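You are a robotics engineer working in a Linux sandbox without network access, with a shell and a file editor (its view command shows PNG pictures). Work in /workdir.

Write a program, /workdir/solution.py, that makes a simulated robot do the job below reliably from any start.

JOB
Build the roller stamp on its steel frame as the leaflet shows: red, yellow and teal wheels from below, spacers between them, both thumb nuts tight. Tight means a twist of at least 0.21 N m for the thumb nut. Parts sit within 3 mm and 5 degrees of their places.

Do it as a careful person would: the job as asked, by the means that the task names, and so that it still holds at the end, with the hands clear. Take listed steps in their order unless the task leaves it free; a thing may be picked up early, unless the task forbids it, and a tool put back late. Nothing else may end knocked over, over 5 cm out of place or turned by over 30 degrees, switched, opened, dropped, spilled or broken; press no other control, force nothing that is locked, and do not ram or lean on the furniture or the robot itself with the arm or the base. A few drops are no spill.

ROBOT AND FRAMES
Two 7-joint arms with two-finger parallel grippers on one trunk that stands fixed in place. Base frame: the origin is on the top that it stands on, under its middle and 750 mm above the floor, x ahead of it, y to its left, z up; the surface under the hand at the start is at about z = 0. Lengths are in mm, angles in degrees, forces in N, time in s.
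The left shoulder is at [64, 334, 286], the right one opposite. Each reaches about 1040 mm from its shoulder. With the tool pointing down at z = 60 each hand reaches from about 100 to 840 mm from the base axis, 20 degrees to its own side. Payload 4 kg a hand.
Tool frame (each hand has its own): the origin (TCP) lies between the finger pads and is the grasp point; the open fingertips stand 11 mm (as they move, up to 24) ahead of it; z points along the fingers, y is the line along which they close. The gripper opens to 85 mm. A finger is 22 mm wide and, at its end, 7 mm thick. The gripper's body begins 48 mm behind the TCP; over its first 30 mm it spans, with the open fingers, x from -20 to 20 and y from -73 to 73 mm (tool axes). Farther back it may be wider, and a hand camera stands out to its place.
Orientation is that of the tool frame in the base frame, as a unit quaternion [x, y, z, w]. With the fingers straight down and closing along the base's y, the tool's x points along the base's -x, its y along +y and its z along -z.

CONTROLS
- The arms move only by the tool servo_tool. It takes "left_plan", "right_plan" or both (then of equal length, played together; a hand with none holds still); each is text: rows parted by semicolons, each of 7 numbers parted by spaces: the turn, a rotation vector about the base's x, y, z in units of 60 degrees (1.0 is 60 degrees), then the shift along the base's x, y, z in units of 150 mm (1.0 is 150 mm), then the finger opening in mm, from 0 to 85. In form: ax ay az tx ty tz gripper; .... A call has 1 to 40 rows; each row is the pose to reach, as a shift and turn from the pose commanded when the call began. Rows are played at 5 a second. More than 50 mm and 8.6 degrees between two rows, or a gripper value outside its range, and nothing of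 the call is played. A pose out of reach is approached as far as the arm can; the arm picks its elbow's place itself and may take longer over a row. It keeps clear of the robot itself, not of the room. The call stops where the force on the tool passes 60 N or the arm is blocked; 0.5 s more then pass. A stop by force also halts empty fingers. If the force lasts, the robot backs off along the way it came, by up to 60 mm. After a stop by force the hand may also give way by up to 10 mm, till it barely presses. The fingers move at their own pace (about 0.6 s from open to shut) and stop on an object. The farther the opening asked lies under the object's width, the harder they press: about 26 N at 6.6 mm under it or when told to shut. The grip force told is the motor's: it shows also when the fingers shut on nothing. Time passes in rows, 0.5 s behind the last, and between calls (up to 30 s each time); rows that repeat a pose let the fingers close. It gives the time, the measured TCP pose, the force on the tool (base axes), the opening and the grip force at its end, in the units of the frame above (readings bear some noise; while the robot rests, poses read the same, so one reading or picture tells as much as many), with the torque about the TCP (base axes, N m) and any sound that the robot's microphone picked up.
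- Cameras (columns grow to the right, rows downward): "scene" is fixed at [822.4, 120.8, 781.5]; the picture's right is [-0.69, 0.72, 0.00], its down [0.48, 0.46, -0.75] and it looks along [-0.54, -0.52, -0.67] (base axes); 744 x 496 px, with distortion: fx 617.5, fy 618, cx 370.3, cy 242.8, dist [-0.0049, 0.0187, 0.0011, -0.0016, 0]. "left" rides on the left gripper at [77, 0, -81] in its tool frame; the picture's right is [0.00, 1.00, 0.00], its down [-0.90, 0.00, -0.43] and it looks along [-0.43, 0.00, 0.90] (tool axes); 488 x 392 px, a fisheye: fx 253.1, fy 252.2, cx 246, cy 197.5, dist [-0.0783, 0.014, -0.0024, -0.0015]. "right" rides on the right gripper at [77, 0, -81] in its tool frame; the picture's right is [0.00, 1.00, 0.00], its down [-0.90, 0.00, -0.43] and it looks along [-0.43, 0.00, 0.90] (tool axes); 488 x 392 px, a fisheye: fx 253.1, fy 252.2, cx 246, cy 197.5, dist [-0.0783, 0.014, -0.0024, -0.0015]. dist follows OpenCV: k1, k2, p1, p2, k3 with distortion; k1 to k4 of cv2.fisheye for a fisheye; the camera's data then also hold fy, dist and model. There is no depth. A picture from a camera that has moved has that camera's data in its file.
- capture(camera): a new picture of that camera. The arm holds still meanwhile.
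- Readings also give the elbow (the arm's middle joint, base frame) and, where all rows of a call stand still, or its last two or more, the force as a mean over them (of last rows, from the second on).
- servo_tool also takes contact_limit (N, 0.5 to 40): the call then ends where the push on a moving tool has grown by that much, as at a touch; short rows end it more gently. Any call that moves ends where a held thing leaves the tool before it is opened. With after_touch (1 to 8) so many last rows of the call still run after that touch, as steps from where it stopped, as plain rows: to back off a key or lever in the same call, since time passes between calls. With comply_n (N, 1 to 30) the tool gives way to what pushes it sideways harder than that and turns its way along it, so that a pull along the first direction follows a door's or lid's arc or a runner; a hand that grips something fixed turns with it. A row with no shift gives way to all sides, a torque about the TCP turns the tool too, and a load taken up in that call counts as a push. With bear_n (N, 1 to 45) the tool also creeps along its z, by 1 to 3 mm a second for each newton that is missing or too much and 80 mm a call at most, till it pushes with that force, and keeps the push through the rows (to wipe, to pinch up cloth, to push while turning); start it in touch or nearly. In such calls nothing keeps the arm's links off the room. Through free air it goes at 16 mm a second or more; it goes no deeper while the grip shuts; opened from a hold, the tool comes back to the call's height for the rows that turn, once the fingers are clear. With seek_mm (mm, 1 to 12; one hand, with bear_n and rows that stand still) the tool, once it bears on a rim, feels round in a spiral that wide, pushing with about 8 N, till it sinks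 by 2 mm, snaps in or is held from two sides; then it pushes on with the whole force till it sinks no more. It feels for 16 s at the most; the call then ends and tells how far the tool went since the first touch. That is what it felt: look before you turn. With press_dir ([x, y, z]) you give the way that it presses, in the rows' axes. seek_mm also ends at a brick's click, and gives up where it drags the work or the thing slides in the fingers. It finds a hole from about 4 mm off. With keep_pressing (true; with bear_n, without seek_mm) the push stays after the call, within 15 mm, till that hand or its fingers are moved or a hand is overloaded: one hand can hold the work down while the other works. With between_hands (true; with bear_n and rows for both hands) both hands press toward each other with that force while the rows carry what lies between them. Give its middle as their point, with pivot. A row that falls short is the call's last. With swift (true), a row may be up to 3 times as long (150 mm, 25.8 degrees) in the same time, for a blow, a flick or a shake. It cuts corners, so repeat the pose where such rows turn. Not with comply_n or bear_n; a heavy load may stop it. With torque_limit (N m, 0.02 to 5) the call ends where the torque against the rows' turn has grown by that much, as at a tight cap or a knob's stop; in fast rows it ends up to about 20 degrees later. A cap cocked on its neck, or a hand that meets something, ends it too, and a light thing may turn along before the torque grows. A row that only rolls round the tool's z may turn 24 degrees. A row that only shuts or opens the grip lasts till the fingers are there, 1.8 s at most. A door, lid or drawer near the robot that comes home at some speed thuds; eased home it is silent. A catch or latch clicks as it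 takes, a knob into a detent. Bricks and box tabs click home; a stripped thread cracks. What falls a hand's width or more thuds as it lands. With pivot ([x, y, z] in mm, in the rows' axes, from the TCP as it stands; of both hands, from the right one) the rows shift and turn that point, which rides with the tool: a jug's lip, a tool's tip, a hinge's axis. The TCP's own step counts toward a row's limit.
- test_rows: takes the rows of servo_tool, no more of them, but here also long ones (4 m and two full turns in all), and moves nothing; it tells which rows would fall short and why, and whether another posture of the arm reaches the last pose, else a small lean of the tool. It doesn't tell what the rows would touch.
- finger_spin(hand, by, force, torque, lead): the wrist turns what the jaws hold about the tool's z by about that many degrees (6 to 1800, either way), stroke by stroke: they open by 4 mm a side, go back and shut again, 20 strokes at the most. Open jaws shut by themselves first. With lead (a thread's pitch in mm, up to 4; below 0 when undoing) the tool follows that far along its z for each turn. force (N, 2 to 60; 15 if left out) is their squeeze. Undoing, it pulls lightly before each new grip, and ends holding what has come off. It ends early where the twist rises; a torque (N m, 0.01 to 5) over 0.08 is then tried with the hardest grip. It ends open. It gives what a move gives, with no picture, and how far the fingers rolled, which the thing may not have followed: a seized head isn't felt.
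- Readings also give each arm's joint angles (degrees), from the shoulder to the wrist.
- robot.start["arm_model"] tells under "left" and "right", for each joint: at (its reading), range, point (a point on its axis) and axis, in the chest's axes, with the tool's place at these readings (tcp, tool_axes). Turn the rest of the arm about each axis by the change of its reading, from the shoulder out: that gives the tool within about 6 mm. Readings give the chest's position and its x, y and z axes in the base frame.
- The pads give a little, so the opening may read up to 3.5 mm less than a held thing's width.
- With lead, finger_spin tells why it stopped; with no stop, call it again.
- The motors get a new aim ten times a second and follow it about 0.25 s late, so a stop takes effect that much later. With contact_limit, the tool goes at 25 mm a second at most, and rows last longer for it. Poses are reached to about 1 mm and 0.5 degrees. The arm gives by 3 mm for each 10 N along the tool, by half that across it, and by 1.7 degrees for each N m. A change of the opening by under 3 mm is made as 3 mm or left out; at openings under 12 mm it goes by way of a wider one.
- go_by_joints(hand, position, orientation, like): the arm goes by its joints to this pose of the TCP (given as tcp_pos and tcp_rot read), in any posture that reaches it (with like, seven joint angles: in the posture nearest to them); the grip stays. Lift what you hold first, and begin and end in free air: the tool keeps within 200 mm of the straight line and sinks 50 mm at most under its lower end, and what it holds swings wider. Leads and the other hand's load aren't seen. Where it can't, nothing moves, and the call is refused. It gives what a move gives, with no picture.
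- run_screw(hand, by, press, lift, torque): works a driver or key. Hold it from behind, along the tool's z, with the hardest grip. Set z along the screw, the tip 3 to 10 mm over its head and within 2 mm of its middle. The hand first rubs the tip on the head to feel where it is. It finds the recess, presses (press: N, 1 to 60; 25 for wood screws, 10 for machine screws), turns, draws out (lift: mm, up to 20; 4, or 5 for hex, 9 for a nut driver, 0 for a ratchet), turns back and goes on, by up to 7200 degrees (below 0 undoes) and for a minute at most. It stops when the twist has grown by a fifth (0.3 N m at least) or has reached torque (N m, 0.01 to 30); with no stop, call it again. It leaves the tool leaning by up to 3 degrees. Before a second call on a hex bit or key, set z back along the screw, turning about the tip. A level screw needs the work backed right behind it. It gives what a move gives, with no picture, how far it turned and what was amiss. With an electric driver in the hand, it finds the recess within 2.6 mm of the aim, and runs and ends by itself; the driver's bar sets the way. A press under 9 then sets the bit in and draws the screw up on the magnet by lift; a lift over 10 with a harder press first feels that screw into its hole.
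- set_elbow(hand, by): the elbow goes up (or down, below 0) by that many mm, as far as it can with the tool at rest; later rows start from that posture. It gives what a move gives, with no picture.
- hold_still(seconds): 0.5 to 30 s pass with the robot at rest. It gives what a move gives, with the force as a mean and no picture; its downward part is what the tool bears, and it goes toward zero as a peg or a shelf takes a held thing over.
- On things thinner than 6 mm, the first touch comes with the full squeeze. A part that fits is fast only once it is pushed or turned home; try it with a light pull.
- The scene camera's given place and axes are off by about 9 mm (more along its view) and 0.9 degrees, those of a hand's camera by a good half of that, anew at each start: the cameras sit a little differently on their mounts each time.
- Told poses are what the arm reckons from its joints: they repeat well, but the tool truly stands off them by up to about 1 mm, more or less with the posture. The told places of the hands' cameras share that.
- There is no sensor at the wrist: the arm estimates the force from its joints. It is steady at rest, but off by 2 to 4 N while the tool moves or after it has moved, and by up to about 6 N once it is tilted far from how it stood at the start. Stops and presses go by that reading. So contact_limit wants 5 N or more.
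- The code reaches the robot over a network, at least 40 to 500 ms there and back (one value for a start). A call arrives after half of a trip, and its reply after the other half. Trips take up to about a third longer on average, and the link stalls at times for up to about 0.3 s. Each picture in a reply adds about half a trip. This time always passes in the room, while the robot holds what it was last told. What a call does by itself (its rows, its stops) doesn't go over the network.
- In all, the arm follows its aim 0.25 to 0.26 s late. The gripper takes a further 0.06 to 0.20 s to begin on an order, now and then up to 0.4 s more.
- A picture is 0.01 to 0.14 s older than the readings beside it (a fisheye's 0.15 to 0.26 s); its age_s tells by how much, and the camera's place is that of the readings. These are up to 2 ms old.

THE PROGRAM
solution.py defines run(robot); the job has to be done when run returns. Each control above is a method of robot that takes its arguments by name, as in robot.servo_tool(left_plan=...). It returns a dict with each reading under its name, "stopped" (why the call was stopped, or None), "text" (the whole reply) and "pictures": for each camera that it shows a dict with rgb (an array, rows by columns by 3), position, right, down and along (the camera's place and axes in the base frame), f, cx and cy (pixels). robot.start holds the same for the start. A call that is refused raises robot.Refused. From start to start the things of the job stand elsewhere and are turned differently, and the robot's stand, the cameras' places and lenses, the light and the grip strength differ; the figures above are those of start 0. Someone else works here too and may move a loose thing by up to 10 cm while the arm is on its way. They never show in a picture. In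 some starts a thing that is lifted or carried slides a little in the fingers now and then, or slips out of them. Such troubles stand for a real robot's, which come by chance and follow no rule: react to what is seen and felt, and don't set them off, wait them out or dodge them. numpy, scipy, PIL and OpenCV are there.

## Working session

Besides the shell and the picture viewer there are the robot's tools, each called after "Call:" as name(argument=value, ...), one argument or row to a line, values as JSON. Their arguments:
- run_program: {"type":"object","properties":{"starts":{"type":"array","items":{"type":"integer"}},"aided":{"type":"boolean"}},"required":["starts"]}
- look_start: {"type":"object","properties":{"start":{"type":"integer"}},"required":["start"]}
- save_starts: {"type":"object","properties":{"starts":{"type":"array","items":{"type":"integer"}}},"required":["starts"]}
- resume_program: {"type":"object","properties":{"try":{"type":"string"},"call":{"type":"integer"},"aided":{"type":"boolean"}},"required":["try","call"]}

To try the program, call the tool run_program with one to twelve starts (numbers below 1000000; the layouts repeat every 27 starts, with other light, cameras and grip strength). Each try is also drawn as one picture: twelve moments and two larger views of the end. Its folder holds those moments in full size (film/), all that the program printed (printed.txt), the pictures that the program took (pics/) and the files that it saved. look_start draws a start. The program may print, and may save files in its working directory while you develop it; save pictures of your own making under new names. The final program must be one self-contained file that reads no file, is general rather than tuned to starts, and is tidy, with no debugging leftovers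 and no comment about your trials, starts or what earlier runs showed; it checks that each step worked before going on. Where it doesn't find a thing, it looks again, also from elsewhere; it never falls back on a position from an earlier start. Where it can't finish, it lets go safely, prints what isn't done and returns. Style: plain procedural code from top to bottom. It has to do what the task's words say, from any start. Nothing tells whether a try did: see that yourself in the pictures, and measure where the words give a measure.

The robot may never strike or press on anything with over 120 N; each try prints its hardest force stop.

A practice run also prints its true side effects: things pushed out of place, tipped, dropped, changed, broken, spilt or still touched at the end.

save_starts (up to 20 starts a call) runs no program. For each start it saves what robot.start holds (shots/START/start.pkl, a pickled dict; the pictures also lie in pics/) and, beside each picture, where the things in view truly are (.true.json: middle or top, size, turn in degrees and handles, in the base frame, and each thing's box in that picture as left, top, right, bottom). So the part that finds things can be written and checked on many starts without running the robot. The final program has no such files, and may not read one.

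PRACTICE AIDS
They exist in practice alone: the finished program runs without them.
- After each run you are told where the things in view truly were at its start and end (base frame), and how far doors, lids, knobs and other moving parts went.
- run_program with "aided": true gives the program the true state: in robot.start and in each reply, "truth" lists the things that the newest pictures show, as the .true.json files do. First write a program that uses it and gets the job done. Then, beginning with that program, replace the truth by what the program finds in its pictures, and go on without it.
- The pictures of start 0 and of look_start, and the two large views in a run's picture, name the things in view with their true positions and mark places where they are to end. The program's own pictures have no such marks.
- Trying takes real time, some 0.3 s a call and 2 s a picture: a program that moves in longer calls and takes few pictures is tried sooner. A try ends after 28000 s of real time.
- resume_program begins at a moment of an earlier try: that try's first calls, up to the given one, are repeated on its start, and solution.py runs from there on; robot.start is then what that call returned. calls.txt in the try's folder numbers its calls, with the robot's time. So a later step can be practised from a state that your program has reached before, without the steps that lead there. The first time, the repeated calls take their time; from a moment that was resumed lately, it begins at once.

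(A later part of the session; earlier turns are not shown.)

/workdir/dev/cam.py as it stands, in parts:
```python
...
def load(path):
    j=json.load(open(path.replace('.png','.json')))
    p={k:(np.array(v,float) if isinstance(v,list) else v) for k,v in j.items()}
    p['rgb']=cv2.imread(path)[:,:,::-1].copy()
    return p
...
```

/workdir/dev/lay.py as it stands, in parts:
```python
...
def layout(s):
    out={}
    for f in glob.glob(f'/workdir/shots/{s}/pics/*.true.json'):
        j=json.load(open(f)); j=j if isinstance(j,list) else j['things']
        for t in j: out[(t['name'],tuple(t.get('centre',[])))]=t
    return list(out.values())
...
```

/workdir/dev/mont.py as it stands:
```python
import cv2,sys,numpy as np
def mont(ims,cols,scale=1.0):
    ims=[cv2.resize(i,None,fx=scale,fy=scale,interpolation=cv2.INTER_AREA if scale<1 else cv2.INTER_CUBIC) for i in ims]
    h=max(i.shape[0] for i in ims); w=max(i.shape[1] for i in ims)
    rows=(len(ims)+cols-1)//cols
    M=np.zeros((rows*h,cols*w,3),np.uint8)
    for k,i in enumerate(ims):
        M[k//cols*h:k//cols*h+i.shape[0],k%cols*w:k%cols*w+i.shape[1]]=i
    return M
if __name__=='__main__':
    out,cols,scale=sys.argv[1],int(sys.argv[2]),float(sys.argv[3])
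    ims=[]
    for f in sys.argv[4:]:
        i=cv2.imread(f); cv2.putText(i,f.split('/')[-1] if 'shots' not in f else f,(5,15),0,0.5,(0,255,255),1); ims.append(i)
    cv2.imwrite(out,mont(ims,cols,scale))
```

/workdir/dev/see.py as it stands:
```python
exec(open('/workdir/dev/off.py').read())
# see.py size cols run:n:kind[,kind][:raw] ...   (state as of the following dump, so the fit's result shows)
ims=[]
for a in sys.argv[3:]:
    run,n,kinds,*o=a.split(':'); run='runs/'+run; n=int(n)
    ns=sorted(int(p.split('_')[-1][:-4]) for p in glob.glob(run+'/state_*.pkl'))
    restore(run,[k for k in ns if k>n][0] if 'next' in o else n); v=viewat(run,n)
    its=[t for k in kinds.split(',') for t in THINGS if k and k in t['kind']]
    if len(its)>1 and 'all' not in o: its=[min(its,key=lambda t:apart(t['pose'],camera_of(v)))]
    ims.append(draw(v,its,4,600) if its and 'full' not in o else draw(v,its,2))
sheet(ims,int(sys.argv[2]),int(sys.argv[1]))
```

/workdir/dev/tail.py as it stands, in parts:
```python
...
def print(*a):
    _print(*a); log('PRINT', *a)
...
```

View /workdir/runs/024_start13/film.png

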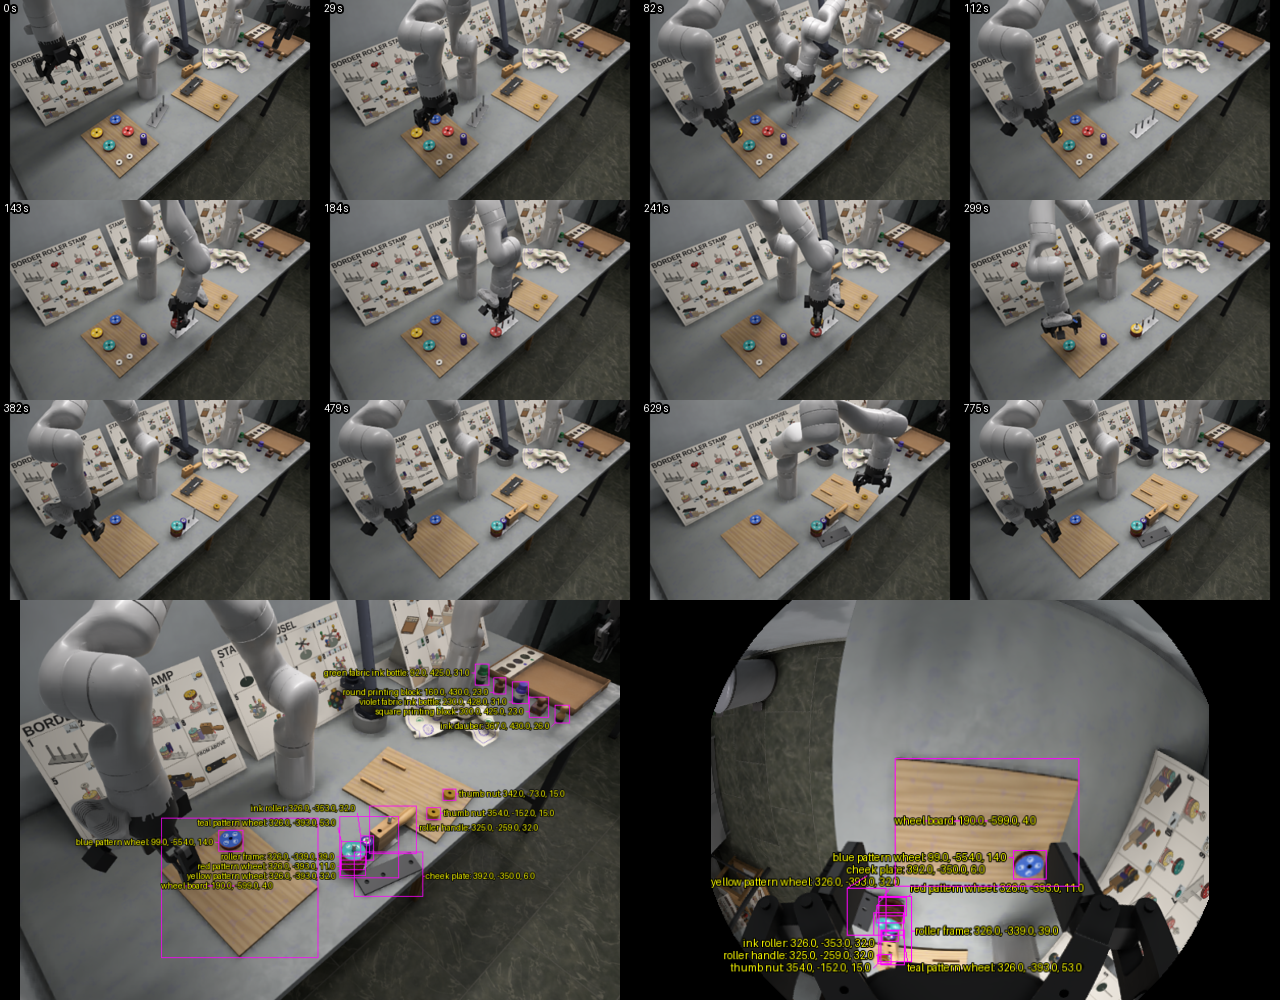

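```bash
cd /workdir; awk '$1>=33 && $1<=48' runs/024_start4/log.txt | cut -c1-330; awk '$1>=111 && $1<=123' runs/024_start4/log.txt | cut -c1-330; sed -n '40,48p;117,124p' runs/024_start4/calls.txt | cut -c1-200; ls runs/024_start4/film; echo; grep -h "touch" runs/024_*/log.txt | grep -v "'contact_limit': 5" | cut -c1-230 | head -50
```

```text
  33    78   follow True 1 frame [ 159.2 -346.6    0. ] yaw 86.6 tilt 0.0 q 0.86 m 0.72 n 412  ERR [-0.8 -0.6  0. ] dyaw -0.4 tilt 0/0
  40    87   took True 8.2 [ 1.3 -0.  -0.1]
  40    87 PUT left [ 325. -371.    0.] 90
  42    89   firm 0.67 m 0.12 / 0.68
  42    89   grip False [0. 0. 0.] [0. 0. 0.] ERR [  2.8 -29.4  33.8] dyaw 14.0 tilt 0/42
  44    91    . servo_tool left {'contact_limit': 6} [331.1, -304.1, 156.2] F [-2.7, -1.2, 0.3] w 8.2 Q [58, 50, 6, 65, -38, 57, 84] stopped in row 7 (left hand): touch by as much as was asked; the c 
  45    93    . servo_tool left {'contact_limit': 6} [331.1, -303.7, 156.9] F [-2.0, -0.1, 0.1] w 8.2 Q [58, 50, 6, 65, -38, 57, 84] stopped in row 3 (left hand): touch by as much as was asked; the c 
  48    95   follow False 2 frame [ 325. -371.    0.] yaw 90.0 tilt 0.0 q 0.86 m 0.68 n 342  ERR [ -7. -63.  -4.] dyaw 18.0 tilt 0/4
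  48    95 PRINT Trying again: the frame did not stay where it was put
  48    95 AROUND [ 330. -304.  156.]
 111   186   follow True 2 frame [ 325.6 -370.5   -0. ] yaw 89.6 tilt 0.0 q 0.82 m 0.68 n 627  ERR [-0.4  0.5 -0. ] dyaw -0.4 tilt 0/0
 111   186   follow True 2 red wheel [ 325.3 -424.7    8.9] yaw 89.6 tilt 0.0 q 0.68 m 0.58 n 268  ERR [ 0.3  1.3 -2.1] dyaw 0.0 tilt 0/0
 111   186 ==== WORK add_part (('spacer', -54.0, 21.5, 78),)
 111   186 TAKE spacer right cost 0.05 grip 0.00 w 24 pick [-47. 394.  57.   0.  27. 238.] place [-20. 282.  66.   0.  15. 101.] at [ 325. -424.   21.]
 117   192   follow True 1 spacer [ 329.3 -617.3   12.5] yaw 75.0 tilt 0.0 q 0.83 m 0.82 n 61  ERR [ 0.3  0.7 -0.5] dyaw 0.0 tilt 0/0
 121   195    . servo_tool right {'contact_limit': 8} [329.6, -617.9, 83.7] F [2.1, -1.1, 0.6] w 42.1 Q [-48, 30, -2, 114, 2, 35, -59] stopped in row 9 (right hand): touch by as much as was asked; the  
 122   198    . servo_tool right {'contact_limit': 8} [329.5, -618.1, 83.7] F [1.5, -1.2, 0.4] w 42.1 Q [-48, 30, -2, 114, 1, 35, -59] stopped in row 3 (right hand): touch by as much as was asked; the  
 122   199 PRINT Trying again: the hand met something on its way to the spacer
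 123   200 AROUND [ 330. -618.   84.]
40 86.9 s servo_tool
41 89.0 s servo_tool
42 89.2 s capture
43 90.7 s servo_tool
44 92.8 s servo_tool
45 94.0 s servo_tool
46 95.1 s servo_tool
47 95.2 s capture
48 95.4 s capture
117 191.8 s capture
118 193.0 s servo_tool
119 194.1 s servo_tool
120 195.1 s servo_tool
121 197.6 s servo_tool
122 198.8 s servo_tool
123 200.1 s servo_tool
124 201.3 s servo_tool
00_0s.png
01_28s.png
02_78s.png
03_102s.png
04_129s.png
05_166s.png
06_227s.png
07_283s.png
08_348s.png
09_434s.png
10_568s.png
11_680s.png

  43   103    . servo_tool left {'contact_limit': 6} [335.9, -281.2, 159.8] F [-0.4, -0.2, -2.2] w 8.0 Q [66, 48, 9, 64, -19, 59, 48] stopped in row 6 (left hand): touch by as much as was asked; the c 
  44   105    . servo_tool left {'contact_limit': 6} [335.8, -281.5, 159.3] F [-0.2, 0.0, -3.4] w 8.0 Q [65, 48, 9, 63, -19, 59, 48] stopped in row 3 (left hand): touch by as much as was asked; the c 
  69   146    . servo_tool right {'contact_limit': 6} [324.0, -356.2, 68.1] F [-0.6, -0.6, -0.3] w 8.0 Q [-23, 24, -21, 138, 23, 21, -118] stopped in row 20 (right hand): touch by as much as was asked; the 
  99   198    . servo_tool right {'contact_limit': 12} [317.6, -399.1, 88.7] F [-0.9, -0.1, -1.7] w 51.7 Q [-49, 28, -36, 129, 16, 37, -54] stopped in row 3 (right hand): touch by as much as was asked; the  
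 130   246    . servo_tool right {'contact_limit': 12} [316.4, -396.6, 90.6] F [0.7, -0.9, 0.4] w 22.0 Q [-58, 31, -58, 136, 48, 37, 12] stopped in row 3 (right hand): touch by as much as was asked; the  
 131   248    . servo_tool right {'contact_limit': 12} [316.2, -396.5, 90.1] F [-1.4, -0.4, -1.0] w 22.0 Q [-58, 31, -58, 136, 48, 37, 12] stopped in row 2 (right hand): touch by as much as was asked; the  
 172   309    . servo_tool right {'contact_limit': 12} [316.8, -397.2, 87.6] F [-0.2, 0.7, 0.0] w 51.7 Q [-32, 21, -22, 137, 18, 25, -104] stopped in row 2 (right hand): touch by as much as was asked; the  
 204   360    . servo_tool right {'contact_limit': 12} [316.2, -397.5, 90.9] F [-0.9, -0.7, -1.6] w 23.7 Q [-32, 20, -20, 136, 15, 25, -102] stopped in row 2 (right hand): touch by as much as was asked; the  
 290   497    . servo_tool left {'contact_limit': 6} [245.9, -52.6, 64.9] F [-0.5, -0.4, 1.4] w 28.0 Q [71, 35, 9, 109, -9, 36, 34] stopped in row 18 (left hand): touch by as much as was asked; the  
 324   560    . servo_tool right {'contact_limit': 12} [335.9, -292.7, 123.1] F [-0.2, -1.3, -1.4] w 28.0 Q [-11, 16, -22, 131, 10, 34, -119] stopped in row 3 (right hand): touch by as much as was asked; the  
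  69   147    . servo_tool left {'contact_limit': 6} [326.6, -284.0, 155.0] F [-1.7, -0.3, -3.8] w 8.1 Q [73, 59, 22, 40, -19, 84, 2] stopped in row 7 (left hand): touch by as much as was asked; the c 
  70   149    . servo_tool left {'contact_limit': 6} [326.5, -284.3, 81.1] F [-1.4, -1.0, 0.8] w 8.1 Q [73, 62, 21, 47, -19, 74, 3] stopped in row 16 (left hand): touch by as much as was asked; the  
 127   252    . servo_tool right {'contact_limit': 12} [326.5, -396.6, 86.9] F [-1.8, 0.4, 1.3] w 51.9 Q [-63, 42, -72, 134, 59, 48, 9] stopped in row 3 (right hand): touch by as much as was asked; the  
 306   556    . servo_tool right {'contact_limit': 12} [325.3, -287.2, 122.9] F [0.3, 0.6, 1.7] w 27.9 Q [-18, 16, -32, 132, 15, 35, -116] stopped in row 3 (right hand): touch by as much as was asked; the  
  72   141    . servo_tool right {'contact_limit': 12} [335.7, -393.8, 87.4] F [-1.0, 0.3, -0.4] w 51.6 Q [-35, 23, -27, 133, 22, 28, -94] stopped in row 3 (right hand): touch by as much as was asked; the  
 169   278    . servo_tool right {'contact_limit': 12} [336.5, -394.3, 90.3] F [-0.1, 0.1, -1.1] w 23.6 Q [-45, 26, -41, 132, 32, 32, -46] stopped in row 2 (right hand): touch by as much as was asked; the  
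 251   419    . servo_tool left {'contact_limit': 6} [265.5, -78.2, 40.6] F [-0.4, -0.1, -0.8] w 54.4 Q [62, 40, -1, 104, 2, 35, -5] stopped in row 18 (left hand): touch by as much as was asked; the  
 179   288    . servo_tool right {'contact_limit': 12} [327.3, -392.2, 89.9] F [0.6, 0.9, 1.2] w 22.4 Q [-61, 39, -68, 134, 55, 45, 44] stopped in row 3 (right hand): touch by as much as was asked; the  
 261   412    . servo_tool left {'contact_limit': 6} [239.9, 8.9, 59.5] F [-0.8, -0.3, 2.3] w 28.0 Q [59, 36, 12, 113, -27, 45, -28] stopped in row 20 (left hand): touch by as much as was asked; the  
  70   141    . servo_tool left {'contact_limit': 6} [326.5, -284.1, 145.2] F [0.8, -1.3, -3.0] w 8.0 Q [72, 59, 19, 40, -16, 83, 1] stopped in row 8 (left hand): touch by as much as was asked; the c hardest press of base, trunk o
  41   105    . servo_tool left {'contact_limit': 6} [324.3, -286.0, 155.7] F [0.4, -0.7, -3.0] w 8.0 Q [71, 58, 16, 40, -13, 83, 28] stopped in row 6 (left hand): touch by as much as was asked; the c 
  42   107    . servo_tool left {'contact_limit': 6} [324.6, -285.9, 155.1] F [0.5, -0.7, -3.0] w 8.0 Q [71, 59, 16, 40, -13, 83, 28] stopped in row 3 (left hand): touch by as much as was asked; the c 
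  64   147    . servo_tool right {'contact_limit': 6} [324.7, -356.8, 67.4] F [1.2, 0.7, -3.6] w 8.0 Q [-26, 25, -24, 137, 27, 22, -113] stopped in row 20 (right hand): touch by as much as was asked; the 
 123   257    . servo_tool right {'contact_limit': 12} [325.1, -396.9, 90.5] F [2.0, -1.6, 1.4] w 23.7 Q [-35, 22, -26, 134, 21, 28, -98] stopped in row 3 (right hand): touch by as much as was asked; the  
 124   259    . servo_tool right {'contact_limit': 12} [325.2, -397.1, 90.1] F [1.2, -0.7, -0.3] w 23.7 Q [-34, 22, -26, 134, 21, 28, -98] stopped in row 3 (right hand): touch by as much as was asked; the  
 187   370    . servo_tool right {'contact_limit': 12} [325.3, -397.1, 90.3] F [0.3, 0.6, 0.7] w 23.7 Q [-42, 23, -34, 134, 28, 29, -61] stopped in row 2 (right hand): touch by as much as was asked; the  
 214   415    . servo_tool right {'contact_limit': 12} [325.6, -397.0, 87.5] F [0.2, 0.5, 1.2] w 50.9 Q [-55, 31, -55, 134, 46, 36, 10] stopped in row 3 (right hand): touch by as much as was asked; the  
 280   534    . servo_tool right {'contact_limit': 6} [242.8, -599.1, 67.7] F [1.5, 1.2, 0.3] w 64.0 Q [-96, 46, -28, 108, -7, 54, -43] stopped in row 18 (right hand): touch by as much as was asked; the 
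  44    91    . servo_tool left {'contact_limit': 6} [331.1, -304.1, 156.2] F [-2.7, -1.2, 0.3] w 8.2 Q [58, 50, 6, 65, -38, 57, 84] stopped in row 7 (left hand): touch by as much as was asked; the c 
  45    93    . servo_tool left {'contact_limit': 6} [331.1, -303.7, 156.9] F [-2.0, -0.1, 0.1] w 8.2 Q [58, 50, 6, 65, -38, 57, 84] stopped in row 3 (left hand): touch by as much as was asked; the c 
 107   182    . servo_tool right {'contact_limit': 12} [326.6, -425.2, 87.7] F [1.5, -2.3, -1.1] w 51.9 Q [-30, 21, -12, 133, 8, 26, -64] stopped in row 3 (right hand): touch by as much as was asked; the  
 121   195    . servo_tool right {'contact_limit': 8} [329.6, -617.9, 83.7] F [2.1, -1.1, 0.6] w 42.1 Q [-48, 30, -2, 114, 2, 35, -59] stopped in row 9 (right hand): touch by as much as was asked; the  
 122   198    . servo_tool right {'contact_limit': 8} [329.5, -618.1, 83.7] F [1.5, -1.2, 0.4] w 42.1 Q [-48, 30, -2, 114, 1, 35, -59] stopped in row 3 (right hand): touch by as much as was asked; the  
 187   295    . servo_tool right {'contact_limit': 12} [326.7, -424.8, 86.8] F [0.3, -1.5, -1.2] w 51.9 Q [-54, 27, -43, 133, 36, 31, 27] stopped in row 3 (right hand): touch by as much as was asked; the  
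 245   374    . servo_tool right {'contact_limit': 12} [328.4, -423.6, 72.3] F [-1.0, -2.0, 3.1] w 49.9 Q [-48, 29, -38, 134, 39, 28, 24] stopped in row 5 (right hand): touch by as much as was asked; the  
 334   501    . servo_tool right {'contact_limit': 12} [327.6, -316.5, 122.4] F [0.3, -1.6, 1.1] w 28.1 Q [-52, 40, -81, 132, 51, 54, 28] stopped in row 3 (right hand): touch by as much as was asked; the  
  41    91    . servo_tool left {'contact_limit': 6} [325.4, -284.1, 159.7] F [0.0, 1.9, -2.9] w 7.9 Q [80, 62, 50, 40, -42, 89, -81] stopped in row 6 (left hand): touch by as much as was asked; the c 
  42    93    . servo_tool left {'contact_limit': 6} [325.2, -283.4, 159.1] F [0.3, 1.5, -2.9] w 7.9 Q [80, 62, 49, 41, -42, 89, -81] stopped in row 3 (left hand): touch by as much as was asked; the c 
 273   457    . servo_tool left {'contact_limit': 6} [271.2, -50.9, 40.4] F [-1.3, 0.9, 1.9] w 54.4 Q [70, 39, 14, 109, -17, 34, 45] stopped in row 18 (left hand): touch by as much as was asked; the  
```

```bash
cd /workdir; python3 dev/see.py 520 3 024_start4:38::full 024_start4:42::full 024_start4:47::full 024_start4:117::full 024_start13:320::full 024_start13:331::full 2>&1 | tail -3; grep -n capture runs/024_start4/calls.txt | sed -n '8,20p' | cut -c1-40; grep  capture runs/024_start13/calls.txt | awk '$1>300 && $1<345' | cut -c1-40
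```

```text
    ~~~~~~~^^^^^^^^^^^^^^^^^^^^^^^^^^^^^^^^^^^^^^^^^^^^^^^^^^^^^
  File "<string>", line 35, in restore
FileNotFoundError: [Errno 2] No such file or directory: 'runs/024_start4/state_038.pkl'
20:20 39.5 s capture
22:22 43.6 s capture
28:28 72.6 s capture
33:33 77.9 s capture
39:39 85.0 s capture
42:42 89.2 s capture
47:47 95.2 s capture
48:48 95.4 s capture
53:53 109.9 s capture
55:55 114.4 s capture
57:57 118.5 s capture
62:62 124.4 s capture
67:67 129.1 s capture
306 486.1 s capture
311 493.5 s capture
317 500.8 s capture
320 505.3 s capture
328 523.7 s capture
330 528.3 s capture
332 532.9 s capture
336 544.2 s capture
338 548.8 s capture
340 553.0 s capture
344 564.7 s capture
```

```bash
cd /workdir; python3 dev/see.py 520 3 024_start4:39::full 024_start4:42::full 024_start4:47::full 024_start4:117:roller,spacer:full:all 024_start13:320::full 024_start13:332:plate:full:next 2>&1 | tail -3; for s in 0 2 8 11 12 13 16; do echo "-- $s"; awk '/prepare_site/{f=1} /add_part/{f=0} f' runs/024_start$s/log.txt | grep -v "follow True [13-9]" | cut -c1-260 | sed 's/  */ /g; s/ Q \[[^]]*\]//;s/stopped in row/row/; s/(left hand): touch by as much as was asked; the c//; s/servo_tool//' | grep -i "take frame\|grip\|touch\|row\|PRINT\|follow" | cut -c1-200; done
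```

```text
-- 0
 22 50 TAKE frame left cost 1.50 grip 1.00 w 8 pick [-77. 529. 95. -9. 35. 206.] place [-61. 606. 95. -12. 48. 226.] at [ 325. -343. 0.]
 41 100 grip False [0. 0. 0.] [0. 0. 0.] ERR [-11.9 -33.5 36.4] dyaw -9.0 tilt 0/47
 43 103 .  left {'contact_limit': 6} [335.9, -281.2, 159.8] F [-0.4, -0.2, -2.2] w 8.0 row 6  
 44 105 .  left {'contact_limit': 6} [335.8, -281.5, 159.3] F [-0.2, 0.0, -3.4] w 8.0 row 3  
 47 108 follow True 2 frame [ 340.9 -274.6 -0. ] yaw 86.0 tilt 0.0 q 0.90 m 0.75 n 790 ERR [-0.1 0.4 -0. ] dyaw 0.0 tilt 0/0
 47 108 TAKE frame right cost 0.00 grip 0.00 w 8 pick [ 9. 283. 91. 0. 21. 282.] place [ -6. 264. 91. 0. 19. 274.] at [ 325. -343. 0.]
 67 143 grip True [ 0.1 0.2 -0. ] [ 0. -0. 0.] ERR [-0.5 1.3 1.3] dyaw 0.7 tilt 0/6
 69 146 .  right {'contact_limit': 6} [324.0, -356.2, 68.1] F [-0.6, -0.6, -0.3] w 8.0 row 20 (right hand): touch by as much as was asked; the 
 74 156 follow True 2 frame [ 325.5 -342.8 0. ] yaw 79.3 tilt 0.0 q 0.89 m 0.74 n 673 ERR [0.5 0.2 0. ] dyaw -0.7 tilt 0/0
-- 2
 22 53 TAKE frame left cost 0.76 grip 0.40 w 8 pick [-76. 652. 103. 0. 69. 183.] place [-67. 670. 103. 0. 72. 203.] at [ 325. -343. 0.]
 39 102 grip False [0. 0. 0.] [0. 0. 0.] ERR [ 6. -30.2 35.8] dyaw 6.1 tilt 0/44
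 41 105 .  left {'contact_limit': 6} [324.3, -286.0, 155.7] F [0.4, -0.7, -3.0] w 8.0 row 6  
 42 107 .  left {'contact_limit': 6} [324.6, -285.9, 155.1] F [0.5, -0.7, -3.0] w 8.0 row 3  
 45 110 follow True 2 frame [ 325.6 -280.1 -0. ] yaw 82.9 tilt 0.0 q 0.93 m 0.77 n 808 ERR [ 0.6 0.9 -0. ] dyaw -0.1 tilt 0/0
 45 110 TAKE frame right cost 0.00 grip 0.00 w 8 pick [ 8. 266. 91. -0. 19. 285.] place [ -6. 266. 91. 0. 19. 264.] at [ 325. -343. 0.]
 62 144 grip True [-0.2 0.1 0. ] [-0. -0. 0.] ERR [ 0.3 -0.3 0. ] dyaw -0.0 tilt 0/0
 64 147 .  right {'contact_limit': 6} [324.7, -356.8, 67.4] F [1.2, 0.7, -3.6] w 8.0 row 20 (right hand): touch by as much as was asked; the 
 68 157 follow True 2 frame [ 325.2 -343.3 -0. ] yaw 90.0 tilt 0.0 q 0.86 m 0.71 n 686 ERR [ 0.2 -0.3 -0. ] dyaw -0.0 tilt 0/0
-- 8
 22 46 TAKE frame left cost 0.93 grip 0.40 w 8 pick [-78. 637. 103. -0. 66. 75.] place [-67. 670. 103. -0. 72. 83.] at [ 325. -343. 0.]
 39 90 grip False [0. 0. 0.] [0. 0. 0.] ERR [ 16.1 -42.2 39. ] dyaw 49.8 tilt 1/48
 41 91 .  left {'contact_limit': 6} [325.4, -284.1, 159.7] F [0.0, 1.9, -2.9] w 7.9 row 6  
 42 93 .  left {'contact_limit': 6} [325.2, -283.4, 159.1] F [0.3, 1.5, -2.9] w 7.9 row 3  
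 45 96 follow True 2 frame [ 331.7 -283. -0. ] yaw 36.9 tilt 0.0 q 0.85 m 0.71 n 836 ERR [-0.3 -1. -0. ] dyaw -0.1 tilt 0/0
 45 96 TAKE frame right cost 0.09 grip 0.00 w 8 pick [ 8. 264. 91. -0. 19. 302.] place [ -6. 266. 91. 0. 19. 234.] at [ 325. -343. 0.]
 63 126 grip True [9.5 0. 2. ] [ 0. 12.1 -0. ] ERR [ 0.3 0.4 -0.5] dyaw -1.8 tilt 12/13
 70 137 follow True 2 frame [ 324.3 -342.8 0. ] yaw 92.5 tilt 0.0 q 0.81 m 0.67 n 655 ERR [-0.7 0.2 0. ] dyaw -0.5 tilt 0/0
-- 11
 22 51 TAKE handle left cost 0.45 grip 0.00 w 28 pick [-68. 655. 76. 4. 79. 181.] place [-60. 415. 89. 0. 34. 210.] at [270. -16. 35.]
 42 106 grip True [0.2 0.1 0. ] [0. 0. 0.] ERR [-1. 0.9 -0.8] dyaw -0.1 tilt 0/1
 48 116 follow True 2 handle [270.3 -17. 35.3] yaw -89.9 tilt 0.0 q 0.76 m 0.63 n 338 ERR [-1.6 -0. 0.3] dyaw 0.1 tilt 0/0
 48 116 TAKE frame left cost 0.74 grip 0.40 w 8 pick [-75. 607. 103. -0. 61. 192.] place [-67. 670. 103. -0. 72. 173.] at [ 325. -343. 0.]
 67 145 grip False [0. 0. 0.] [0. 0. 0.] ERR [ -5.7 -29.8 35.3] dyaw -14.0 tilt 0/44
 69 147 .  left {'contact_limit': 6} [326.6, -284.0, 155.0] F [-1.7, -0.3, -3.8] w 8.1 row 7  
 70 149 .  left {'contact_limit': 6} [326.5, -284.3, 81.1] F [-1.4, -1.0, 0.8] w 8.1 row 16 (left hand): touch by as much as was asked; the 
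 75 159 follow True 2 frame [ 349.8 -339.2 -0. ] yaw 114.0 tilt 0.0 q 0.86 m 0.72 n 831 ERR [-1.2 -0.2 -0. ] dyaw -0.0 tilt 0/0
 75 159 TAKE frame right cost 0.00 grip 0.00 w 8 pick [ -4. 296. 91. 0. 22. 242.] place [ -6. 266. 91. 0. 19. 264.] at [ 325. -343. 0.]
 95 194 grip True [0.6 0.2 0. ] [0. 0. 0.] ERR [-1.2 1. 0.9] dyaw 0.4 tilt 0/2
 101 205 follow True 2 frame [ 325.4 -341.9 -0. ] yaw 89.6 tilt 0.0 q 0.89 m 0.74 n 668 ERR [-1.6 1.1 -0. ] dyaw -0.4 tilt 0/0
-- 12
 22 45 TAKE frame left cost 1.08 grip 0.40 w 8 pick [-78. 634. 103. -0. 65. 81.] place [-67. 670. 103. -0. 72. 83.] at [ 325. -343. 0.]
 42 92 grip True [ 9.6 -0. 3.9] [-0. 8.6 -0. ] ERR [ 0.1 -1.6 -0. ] dyaw -2.6 tilt 8/6
 49 103 follow True 2 frame [ 329.7 -342.6 0. ] yaw 95.3 tilt 0.0 q 0.71 m 0.59 n 897 ERR [ 0.7 -1.6 0. ] dyaw 0.3 tilt 0/0
-- 13
 22 45 TAKE frame left cost 1.69 grip 0.60 w 8 pick [-77. 662. 83. -7. 54. 204.] place [-63. 686. 83. -14. 66. 241.] at [ 325. -343. 0.]
 43 95 grip True [-0.2 -0.2 -0. ] [-0. 0. -0.] ERR [-1. -0.1 -0.2] dyaw -0.8 tilt 0/1
 49 104 follow True 2 frame [ 324.4 -342.7 -0. ] yaw 90.9 tilt 0.0 q 0.88 m 0.73 n 504 ERR [-0.6 -0.7 -0. ] dyaw -0.1 tilt 0/0
-- 16
 22 44 TAKE handle right cost 4.85 grip 2.20 w 64 pick [ 56. 378. -7. -27. 48. 168.] place [-92. 563. -51. 45. 79. 32.] at [ 270. -760. 27.]
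 43 100 grip True [-0.3 0.2 -0. ] [-0. 0. 0.] ERR [ 0.2 -0.5 -0.4] dyaw -0.0 tilt 0/179
 49 109 follow True 2 handle [ 270.1 -761.3 27.2] yaw -59.4 tilt 0.0 q 0.86 m 0.75 n 234 ERR [-0.1 -0.9 0.2] dyaw 0.6 tilt 0/180
 49 109 TAKE frame left cost 0.80 grip 0.40 w 8 pick [-77. 635. 103. 0. 65. 118.] place [-67. 670. 103. -0. 72. 173.] at [ 325. -343. 0.]
 68 140 grip False [0. 0. 0.] [0. 0. 0.] ERR [ 1.8 -20.3 28.6] dyaw -2.6 tilt 0/37
 70 141 .  left {'contact_limit': 6} [326.5, -284.1, 145.2] F [0.8, -1.3, -3.0] w 8.0 row 8  hardest press of base, trunk or arm so far: 39 N
 75 149 follow True 2 frame [ 328.2 -343.7 0. ] yaw 92.6 tilt 0.0 q 0.89 m 0.74 n 846 ERR [-0.8 -1.7 0. ] dyaw 0.6 tilt 0/0
```

View /workdir/dev/m1.png

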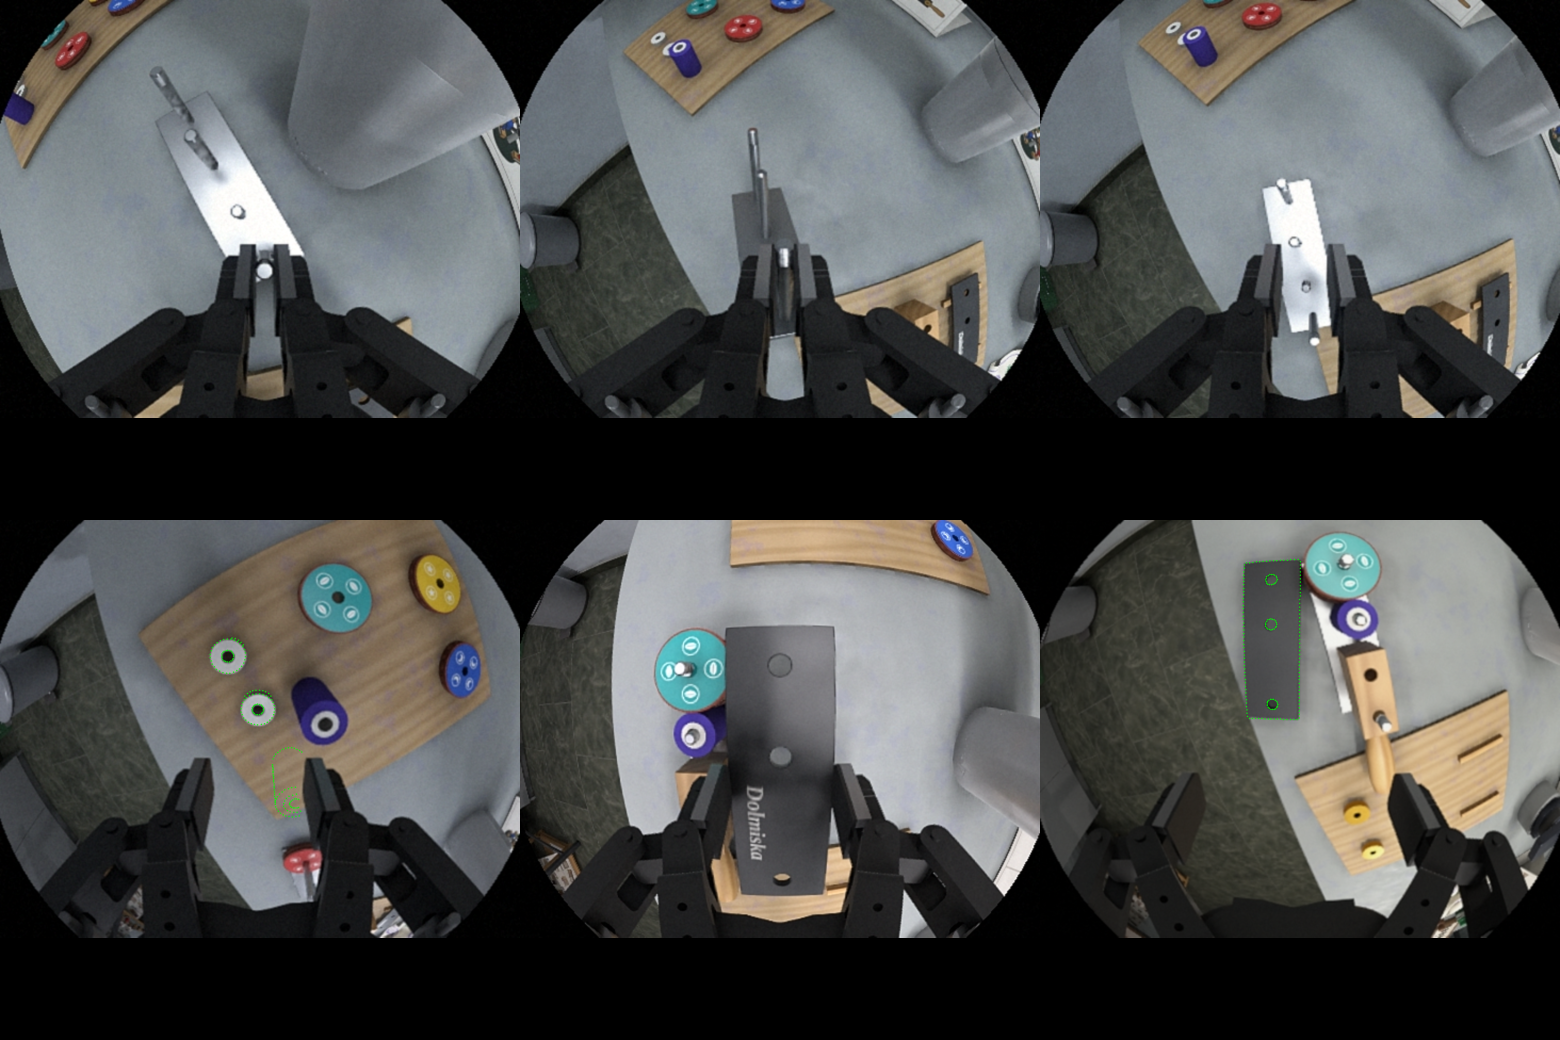

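```bash
cd /workdir; cat dev/t4.py dev/lay.py; cat > dev/t9.py <<'E'
exec(open('/workdir/dev/off.py').read())
for s in range(27):
    L=layout(s)
    f=[t for t in L if 'frame' in t['name']][0]
    print(s,np.round(f['centre']),round(f['yaw']),f['tilt'],[(np.round(t['centre'][:2]).tolist(),round(t['yaw'])) for t in L if ' board' in t['name']])
E
python3 dev/t9.py; nproc
```

```text
exec(open('/workdir/dev/off.py').read())
np.set_printoptions(suppress=True,linewidth=200,precision=1)
import os
def mv(m):
    if not m: return None
    return '%s cost %.2f grip %.2f w %d pick %s place %s at %s' % (m['hand'], m['cost'], m['grip']['cost'], m['grip']['width'], posture_of(m['hand'], m['start'] @ m['grip']['pose']).round(0), posture_of(m['hand'], m['goal'] @ m['grip']['pose']).round(0), np.r_[m['goal'][:3, 3],yaw_of(m['goal'])].round(0))
def world(s):
    reset(); RIG.clear()
    for t in layout(s):
        k=[k for k,v in TRUE.items() if v in t['name']]
        if not k or 'centre' not in t: continue
        k=k[0]; c=np.array(t['centre']); 
        if k=='board': BOARDS.append({'kind':k,'pose':level(c[0],c[1],4,t['yaw'])}); continue
        P=level(*c,t['yaw'])
        if k=='frame': P=raised(P,-39)
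        if k=='handle':
            if t['tilt']>60: P=P@pose_of(turn=(90,0,0)); P[2,3]=14+8*(c[2]>19)
            else: P[2,3]=27.25+8*(c[2]>31)
            P=P@pose_of((-39,0,0))
        if k=='spacer': P[2,3]=12.5
        THINGS.append({'kind':k,'pose':P,'flat':True})
        if k=='cheek plate': THINGS.append({'kind':'rails','pose':P})
def simulate(s,verbose):
    world(s); t0=time.time()
    if missing(): print(s,'missing',missing()); return
    out=[]
    def take(part,move):
        if verbose or move["cost"]>2.0: print('   ',part['kind'],part['pose'][:3,3].round(0),mv(move),round(time.time()-t0,1))
        out.append('%s%s%.1f'%(part['kind'][:3],move['hand'][0].upper(),move['cost'])); RIG['p']=part; return True
    def put_down(hand,goal): RIG['p']['pose']=goal
    def mount(part,move,step): part['pose']=seat_of(step)
    globals().update(take=take,put_down=put_down,mount=mount,recover=lambda:None)
    ok=work_at(prepare_site)
    for st in STEPS:
        ok=ok and work_at(add_part,st)
    print(s,ok,RIG['site'][:2,3],round(yaw_of(RIG['site'])),' '.join(out),round(time.time()-t0,1))
if __name__=='__main__':
    for s in map(int,sys.argv[2:]): simulate(s,sys.argv[1]=='v')
import json,glob,numpy as np
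def layout(s):
    out={}
    for f in glob.glob(f'/workdir/shots/{s}/pics/*.true.json'):
        j=json.load(open(f)); j=j if isinstance(j,list) else j['things']
        for t in j: out[(t['name'],tuple(t.get('centre',[])))]=t
    return list(out.values())
if __name__=='__main__':
    known=('roller frame','pattern wheel','spacer','ink roller','roller handle','cheek plate','thumb nut','board')
    for s in range(27):
        print(s,[(t['name'],[int(v) for v in t['centre']],[int(v) for v in t.get('size',[])]) for t in layout(s) if not any(k in t['name'] for k in known) and t['name']!='leaflet'])
0 [ 168. -327.   39.] 84 0 [([231.0, -613.0], 98), ([225.0, -91.0], 92)]
1 [ 207. -381.   39.] 96 0 [([205.0, -610.0], 77), ([201.0, -90.0], 87)]
2 [ 228. -360.   39.] 101 0 [([213.0, -642.0], 98), ([222.0, -90.0], 88)]
3 [ 223. -334.   39.] 114 0 [([221.0, -571.0], 96), ([229.0, -110.0], 87)]
4 [ 160. -346.   39.] 87 0 [([243.0, -636.0], 106), ([255.0, -116.0], 74)]
5 [ 180. -341.   39.] 59 0 [([246.0, -556.0], 87), ([265.0, -75.0], 92)]
6 [ 180. -350.   39.] 70 0 [([258.0, -581.0], 105), ([239.0, -78.0], 88)]
7 [ 177. -355.   39.] 109 0 [([220.0, -560.0], 90), ([222.0, -98.0], 84)]
8 [ 195. -349.   39.] 87 0 [([246.0, -600.0], 99), ([260.0, -89.0], 84)]
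9 [ 179. -354.   39.] 107 0 [([235.0, -621.0], 67), ([260.0, -103.0], 79)]
10 [ 216. -358.   39.] 79 0 [([276.0, -567.0], 92), ([254.0, -121.0], 90)]
11 [ 187. -309.   39.] 62 0 [([239.0, -619.0], 63), ([261.0, -81.0], 97)]
12 [ 183. -345.   39.] 81 0 [([270.0, -637.0], 96), ([239.0, -88.0], 87)]
13 [ 197. -385.   39.] 112 0 [([190.0, -599.0], 93), ([261.0, -126.0], 99)]
14 [ 229. -320.   39.] -33 0 [([221.0, -588.0], 81), ([199.0, -77.0], 91)]
15 [ 173. -344.   39.] 71 0 [([208.0, -659.0], 97), ([257.0, -92.0], 92)]
16 [ 243. -330.   39.] 135 0 [([215.0, -561.0], 85), ([266.0, -81.0], 95)]
17 [ 156. -363.   39.] 88 0 [([254.0, -569.0], 92), ([188.0, -132.0], 90)]
18 [ 212. -355.   39.] 79 0 [([260.0, -655.0], 101), ([240.0, -120.0], 103)]
19 [ 220. -349.   39.] 96 0 [([210.0, -628.0], 75), ([223.0, -104.0], 80)]
20 [ 204. -368.   39.] 96 0 [([203.0, -627.0], 97), ([234.0, -116.0], 102)]
21 [ 205. -375.   39.] 108 0 [([194.0, -660.0], 108), ([219.0, -103.0], 97)]
22 [ 197. -348.   39.] 83 0 [([188.0, -582.0], 88)]
23 [ 243. -344.   39.] 74 0 [([217.0, -634.0], 99), ([245.0, -102.0], 75)]
24 [ 220. -377.   39.] 72 0 [([249.0, -626.0], 68), ([256.0, -110.0], 91)]
25 [ 181. -320.   39.] 57 0 [([230.0, -603.0], 107), ([260.0, -106.0], 96)]
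26 [ 163. -354.   39.] 91 0 [([242.0, -588.0], 97), ([240.0, -104.0], 98)]
2
```

```bash
cd /workdir; for s in 4 13; do echo "-- $s"; dev/lg 024_start$s 0 9999 120 | grep "TAKE\|grip \|slipped" | sed 's/pick.*//' | awk '{ if ($3=="TAKE") printf "\n%s %s %s:", $1,$4,$5; else if ($3=="grip") printf " %s%s%s%s", $4=="True"?"":"LOST", $5" ",$6" ",$7; else printf " SLIP" }'; echo; done; grep -l "slipped" runs/*/printed.txt; dev/lg 024_start0 290 335 150
```

```text
-- 4

22 frame left: LOST[0. 0. 0.]
57 frame right: [10.6 0. 4.7]
83 red wheel: [0.1 0.1 -0. [0.1 -0. -0.
111 spacer right:
131 spacer right: [0.3 -0. -0. [0.1 0. -0.
161 yellow wheel: [-0. -0.4 -0. [-0.2 -0.1 0.
191 spacer right: [-0.1 -0.2 -0. [-0. -0.1 -0.
221 teal wheel: [-0. -0.2 -0. [-0.1 -0.2 0.
250 ink roller: SLIP
277 ink roller: [0.2 0.2 -0. [0.1 0.2 -0.
307 handle right: [0.1 0. -0. [-0.2 0. -0.
337 cheek plate: SLIP
363 cheek plate: [-1.2 -0. 5.9] [-0. 0.2 -0.
397 thumb nut: [-0.3 0.1 -0. [-0.3 0.1 -0.
430 thumb nut: [0.4 -0.2 -0. [-0. -0. -0.]
-- 13

22 frame left: [-0.2 -0.2 -0.
49 red wheel: [-0.3 -0.1 0. [-0.1 0. 0.
78 spacer right: [0.4 -0.1 -0. [0.2 0. -0.
123 yellow wheel: [-0.3 -0.2 0. [-0.1 -0.2 0.
154 spacer right: [-0.5 -0.2 -0. [-0.4 -0.3 -0.
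183 teal wheel: [-0.3 -0.1 0. [-0.1 0. 0.
212 ink roller: [-0.3 -0.3 -0. [-0.1 -0. -0.
239 handle left: [-0.3 0.5 0.
266 handle right: [1.1 -0. 3.3] [0.1 -0. 0.
300 cheek plate: [-1.9 -0. 6.7] SLIP
runs/024_start13/printed.txt
runs/024_start4/printed.txt
 290 497 . left {'cl': 6} [245.9, -52.6, 64.9] F [-0.5, -0.4, 1.4] w 28.0 touch 18
 294 505 follow True 2 handle [246. -40.4 35.3] yaw -90.2 q 0.73 m 0.61 n 354 ERR [-0.1 0.6 0.3] dyaw -0.2
 294 505 TAKE handle right cost 0.00 grip 0.00 w 28 pick [56. 334. 89. -0. 26. 146.] place [8. 278. 86. -0. 19. 288.] at [333. -303. 32.]
 301 521 follow True 1 handle [246.6 -41.7 35.2] yaw -90.2 q 0.55 m 0.50 n 177 ERR [0.5 -0.6 0.2] dyaw -0.2
 306 528 follow True 1 handle [246.9 -41.8 35.3] yaw -90.2 q 0.52 m 0.47 n 177 ERR [0.8 -0.8 0.3] dyaw -0.2
 313 540 took True 28.0 [-0.9 0.8 0.6]
 316 548 firm 0.46 m 0.74 / 0.52
 316 548 grip True [-0.2 -0.1 -0. ] [0. -0. -0.] ERR [-0.5 -0.4 -0. ] dyaw -0.7
 318 550 firm 0.52 m 0.73 / 0.52
 318 550 grip True [-0.2 -0.2 -0. ] [0. 0. -0.] ERR [0. -0.4 -0. ] dyaw -0.2
 318 550 follow True 2 frame [325.9 -344.4 0. ] yaw 79.8 q 0.76 m 0.64 n 1226 ERR [-0.1 -0.4 0. ] dyaw -0.2
 324 560 . right {'cl': 12} [335.9, -292.7, 123.1] F [-0.2, -1.3, -1.4] w 28.0 touch 3
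 324 561 thread True [333.6 -303.1 92.6] seat [333.3 -303. 32.3]
 327 562 follow True 2 frame [325.8 -344.6 0. ] yaw 79.7 q 0.89 m 0.74 n 794 ERR [-0.2 -0.6 0. ] dyaw -0.3
 327 562 follow True 2 handle [332.8 -303.1 32.8] yaw 78.3 q 0.84 m 0.70 n 308 ERR [-0.2 0.1 0.8] dyaw 0.3
 327 562 slow work_at 10
 327 562 ==== WORK add_part (('cheek plate', 0, 62.5, 78),)
 327 562 TAKE cheek plate right cost 0.97 grip 0.40 w 48 pick [71. 267. 59. -0. 11. 159.] place [1. 269. 101. 0. 22. 101.] at [326. -345. 63.]
 333 576 follow True 1 cheek plate [145.9 -94.9 20. ] yaw 92.3 q 0.86 m 0.78 n 182 ERR [0.9 0.1 0. ] dyaw 0.3
```

```bash
cd /workdir; ls dev pics | head -80; python3 - <<'E'
import json
j=json.load(open('/workdir/shots/0/pics/'+[f for f in __import__('os').listdir('/workdir/shots/0/pics') if 'scene.true' in f][0]))
j=j if isinstance(j,list) else j['things']
for t in j:
    if any(k in t['name'] for k in ('cheek','red pat','leaflet','thumb')): print(json.dumps(t)[:900])
E
```

```text
dev:
base.py
bias.py
c1.py
cam.py
dims1.py
dims2.py
dims3.py
dv.py
ed.py
fitter.py
geo.py
kin.py
lay.py
lg
m1.png
m2.png
m3.png
mk
mont.py
off.py
old
res
see.py
t1.py
t2.py
t3.py
t4.py
t5.py
t6.py
t7.py
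t8.py
t9.py
tail.py
z1.py

pics:
{"name": "red pattern wheel", "centre": [224.0, -563.0, 14.0], "size": [52.0, 52.0, 12.0], "yaw": -7.0, "tilt": 0, "foot_top_z": [8.0, 20.0], "box": [322, 221, 349, 242]}
{"name": "cheek plate", "centre": [145.0, -95.0, 20.0], "size": [144.0, 48.0, 6.0], "yaw": 92.0, "tilt": 0, "foot_top_z": [17.0, 23.0], "box": [527, 308, 624, 374]}
{"name": "thumb nut", "centre": [315.0, -128.0, 15.0], "size": [30.0, 30.0, 14.0], "yaw": -88.0, "tilt": 0, "foot_top_z": [8.0, 22.0], "box": [483, 382, 504, 403]}
{"name": "thumb nut", "centre": [318.0, -29.0, 15.0], "size": [30.0, 30.0, 14.0], "yaw": 2.0, "tilt": 0, "foot_top_z": [8.0, 22.0], "box": [540, 424, 562, 447]}
{"name": "leaflet", "centre": [-63.0, -690.0, 133.0], "size": [420.0, 193.0, 265.0], "yaw": 84.0, "tilt": 0, "foot_top_z": [0.0, 265.0], "box": [301, 6, 477, 213]}
```

```bash
cd /workdir; ls runs | head -8; ls runs/001_start0/pics | head -40; cat dev/z1.py | head -20
```

```text
003_start0
004_start9
005_start9
006_start9
007_start9
008_start9
009_start9
010_start9
from cam import *
from mont import mont
import glob
p=load('/workdir/runs/013_start9/pics/337_left.png'); a=zoom(p,(334,-270,35),110,600)
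p=load('/workdir/runs/018_start15/pics/010_left.png'); b=plane_view(p,(311,-245,14),(np.cos(np.radians(-15)),np.sin(np.radians(-15)),0),(np.sin(np.radians(-15)),-np.cos(np.radians(-15)),0),170,170,170/600)[:,:,::-1]
p=load('/workdir/runs/008_start9/pics/238_left.png'); c=plane_view(p,(261,-155,35.5),(np.cos(np.radians(-87)),np.sin(np.radians(-87)),0),(np.sin(np.radians(-87)),-np.cos(np.radians(-87)),0),170,170,170/600)[:,:,::-1]
cv2.imwrite('/workdir/dev/m1.png',np.hstack([a,b,c]))ls: cannot access 'runs/001_start0/pics': No such file or directory
```

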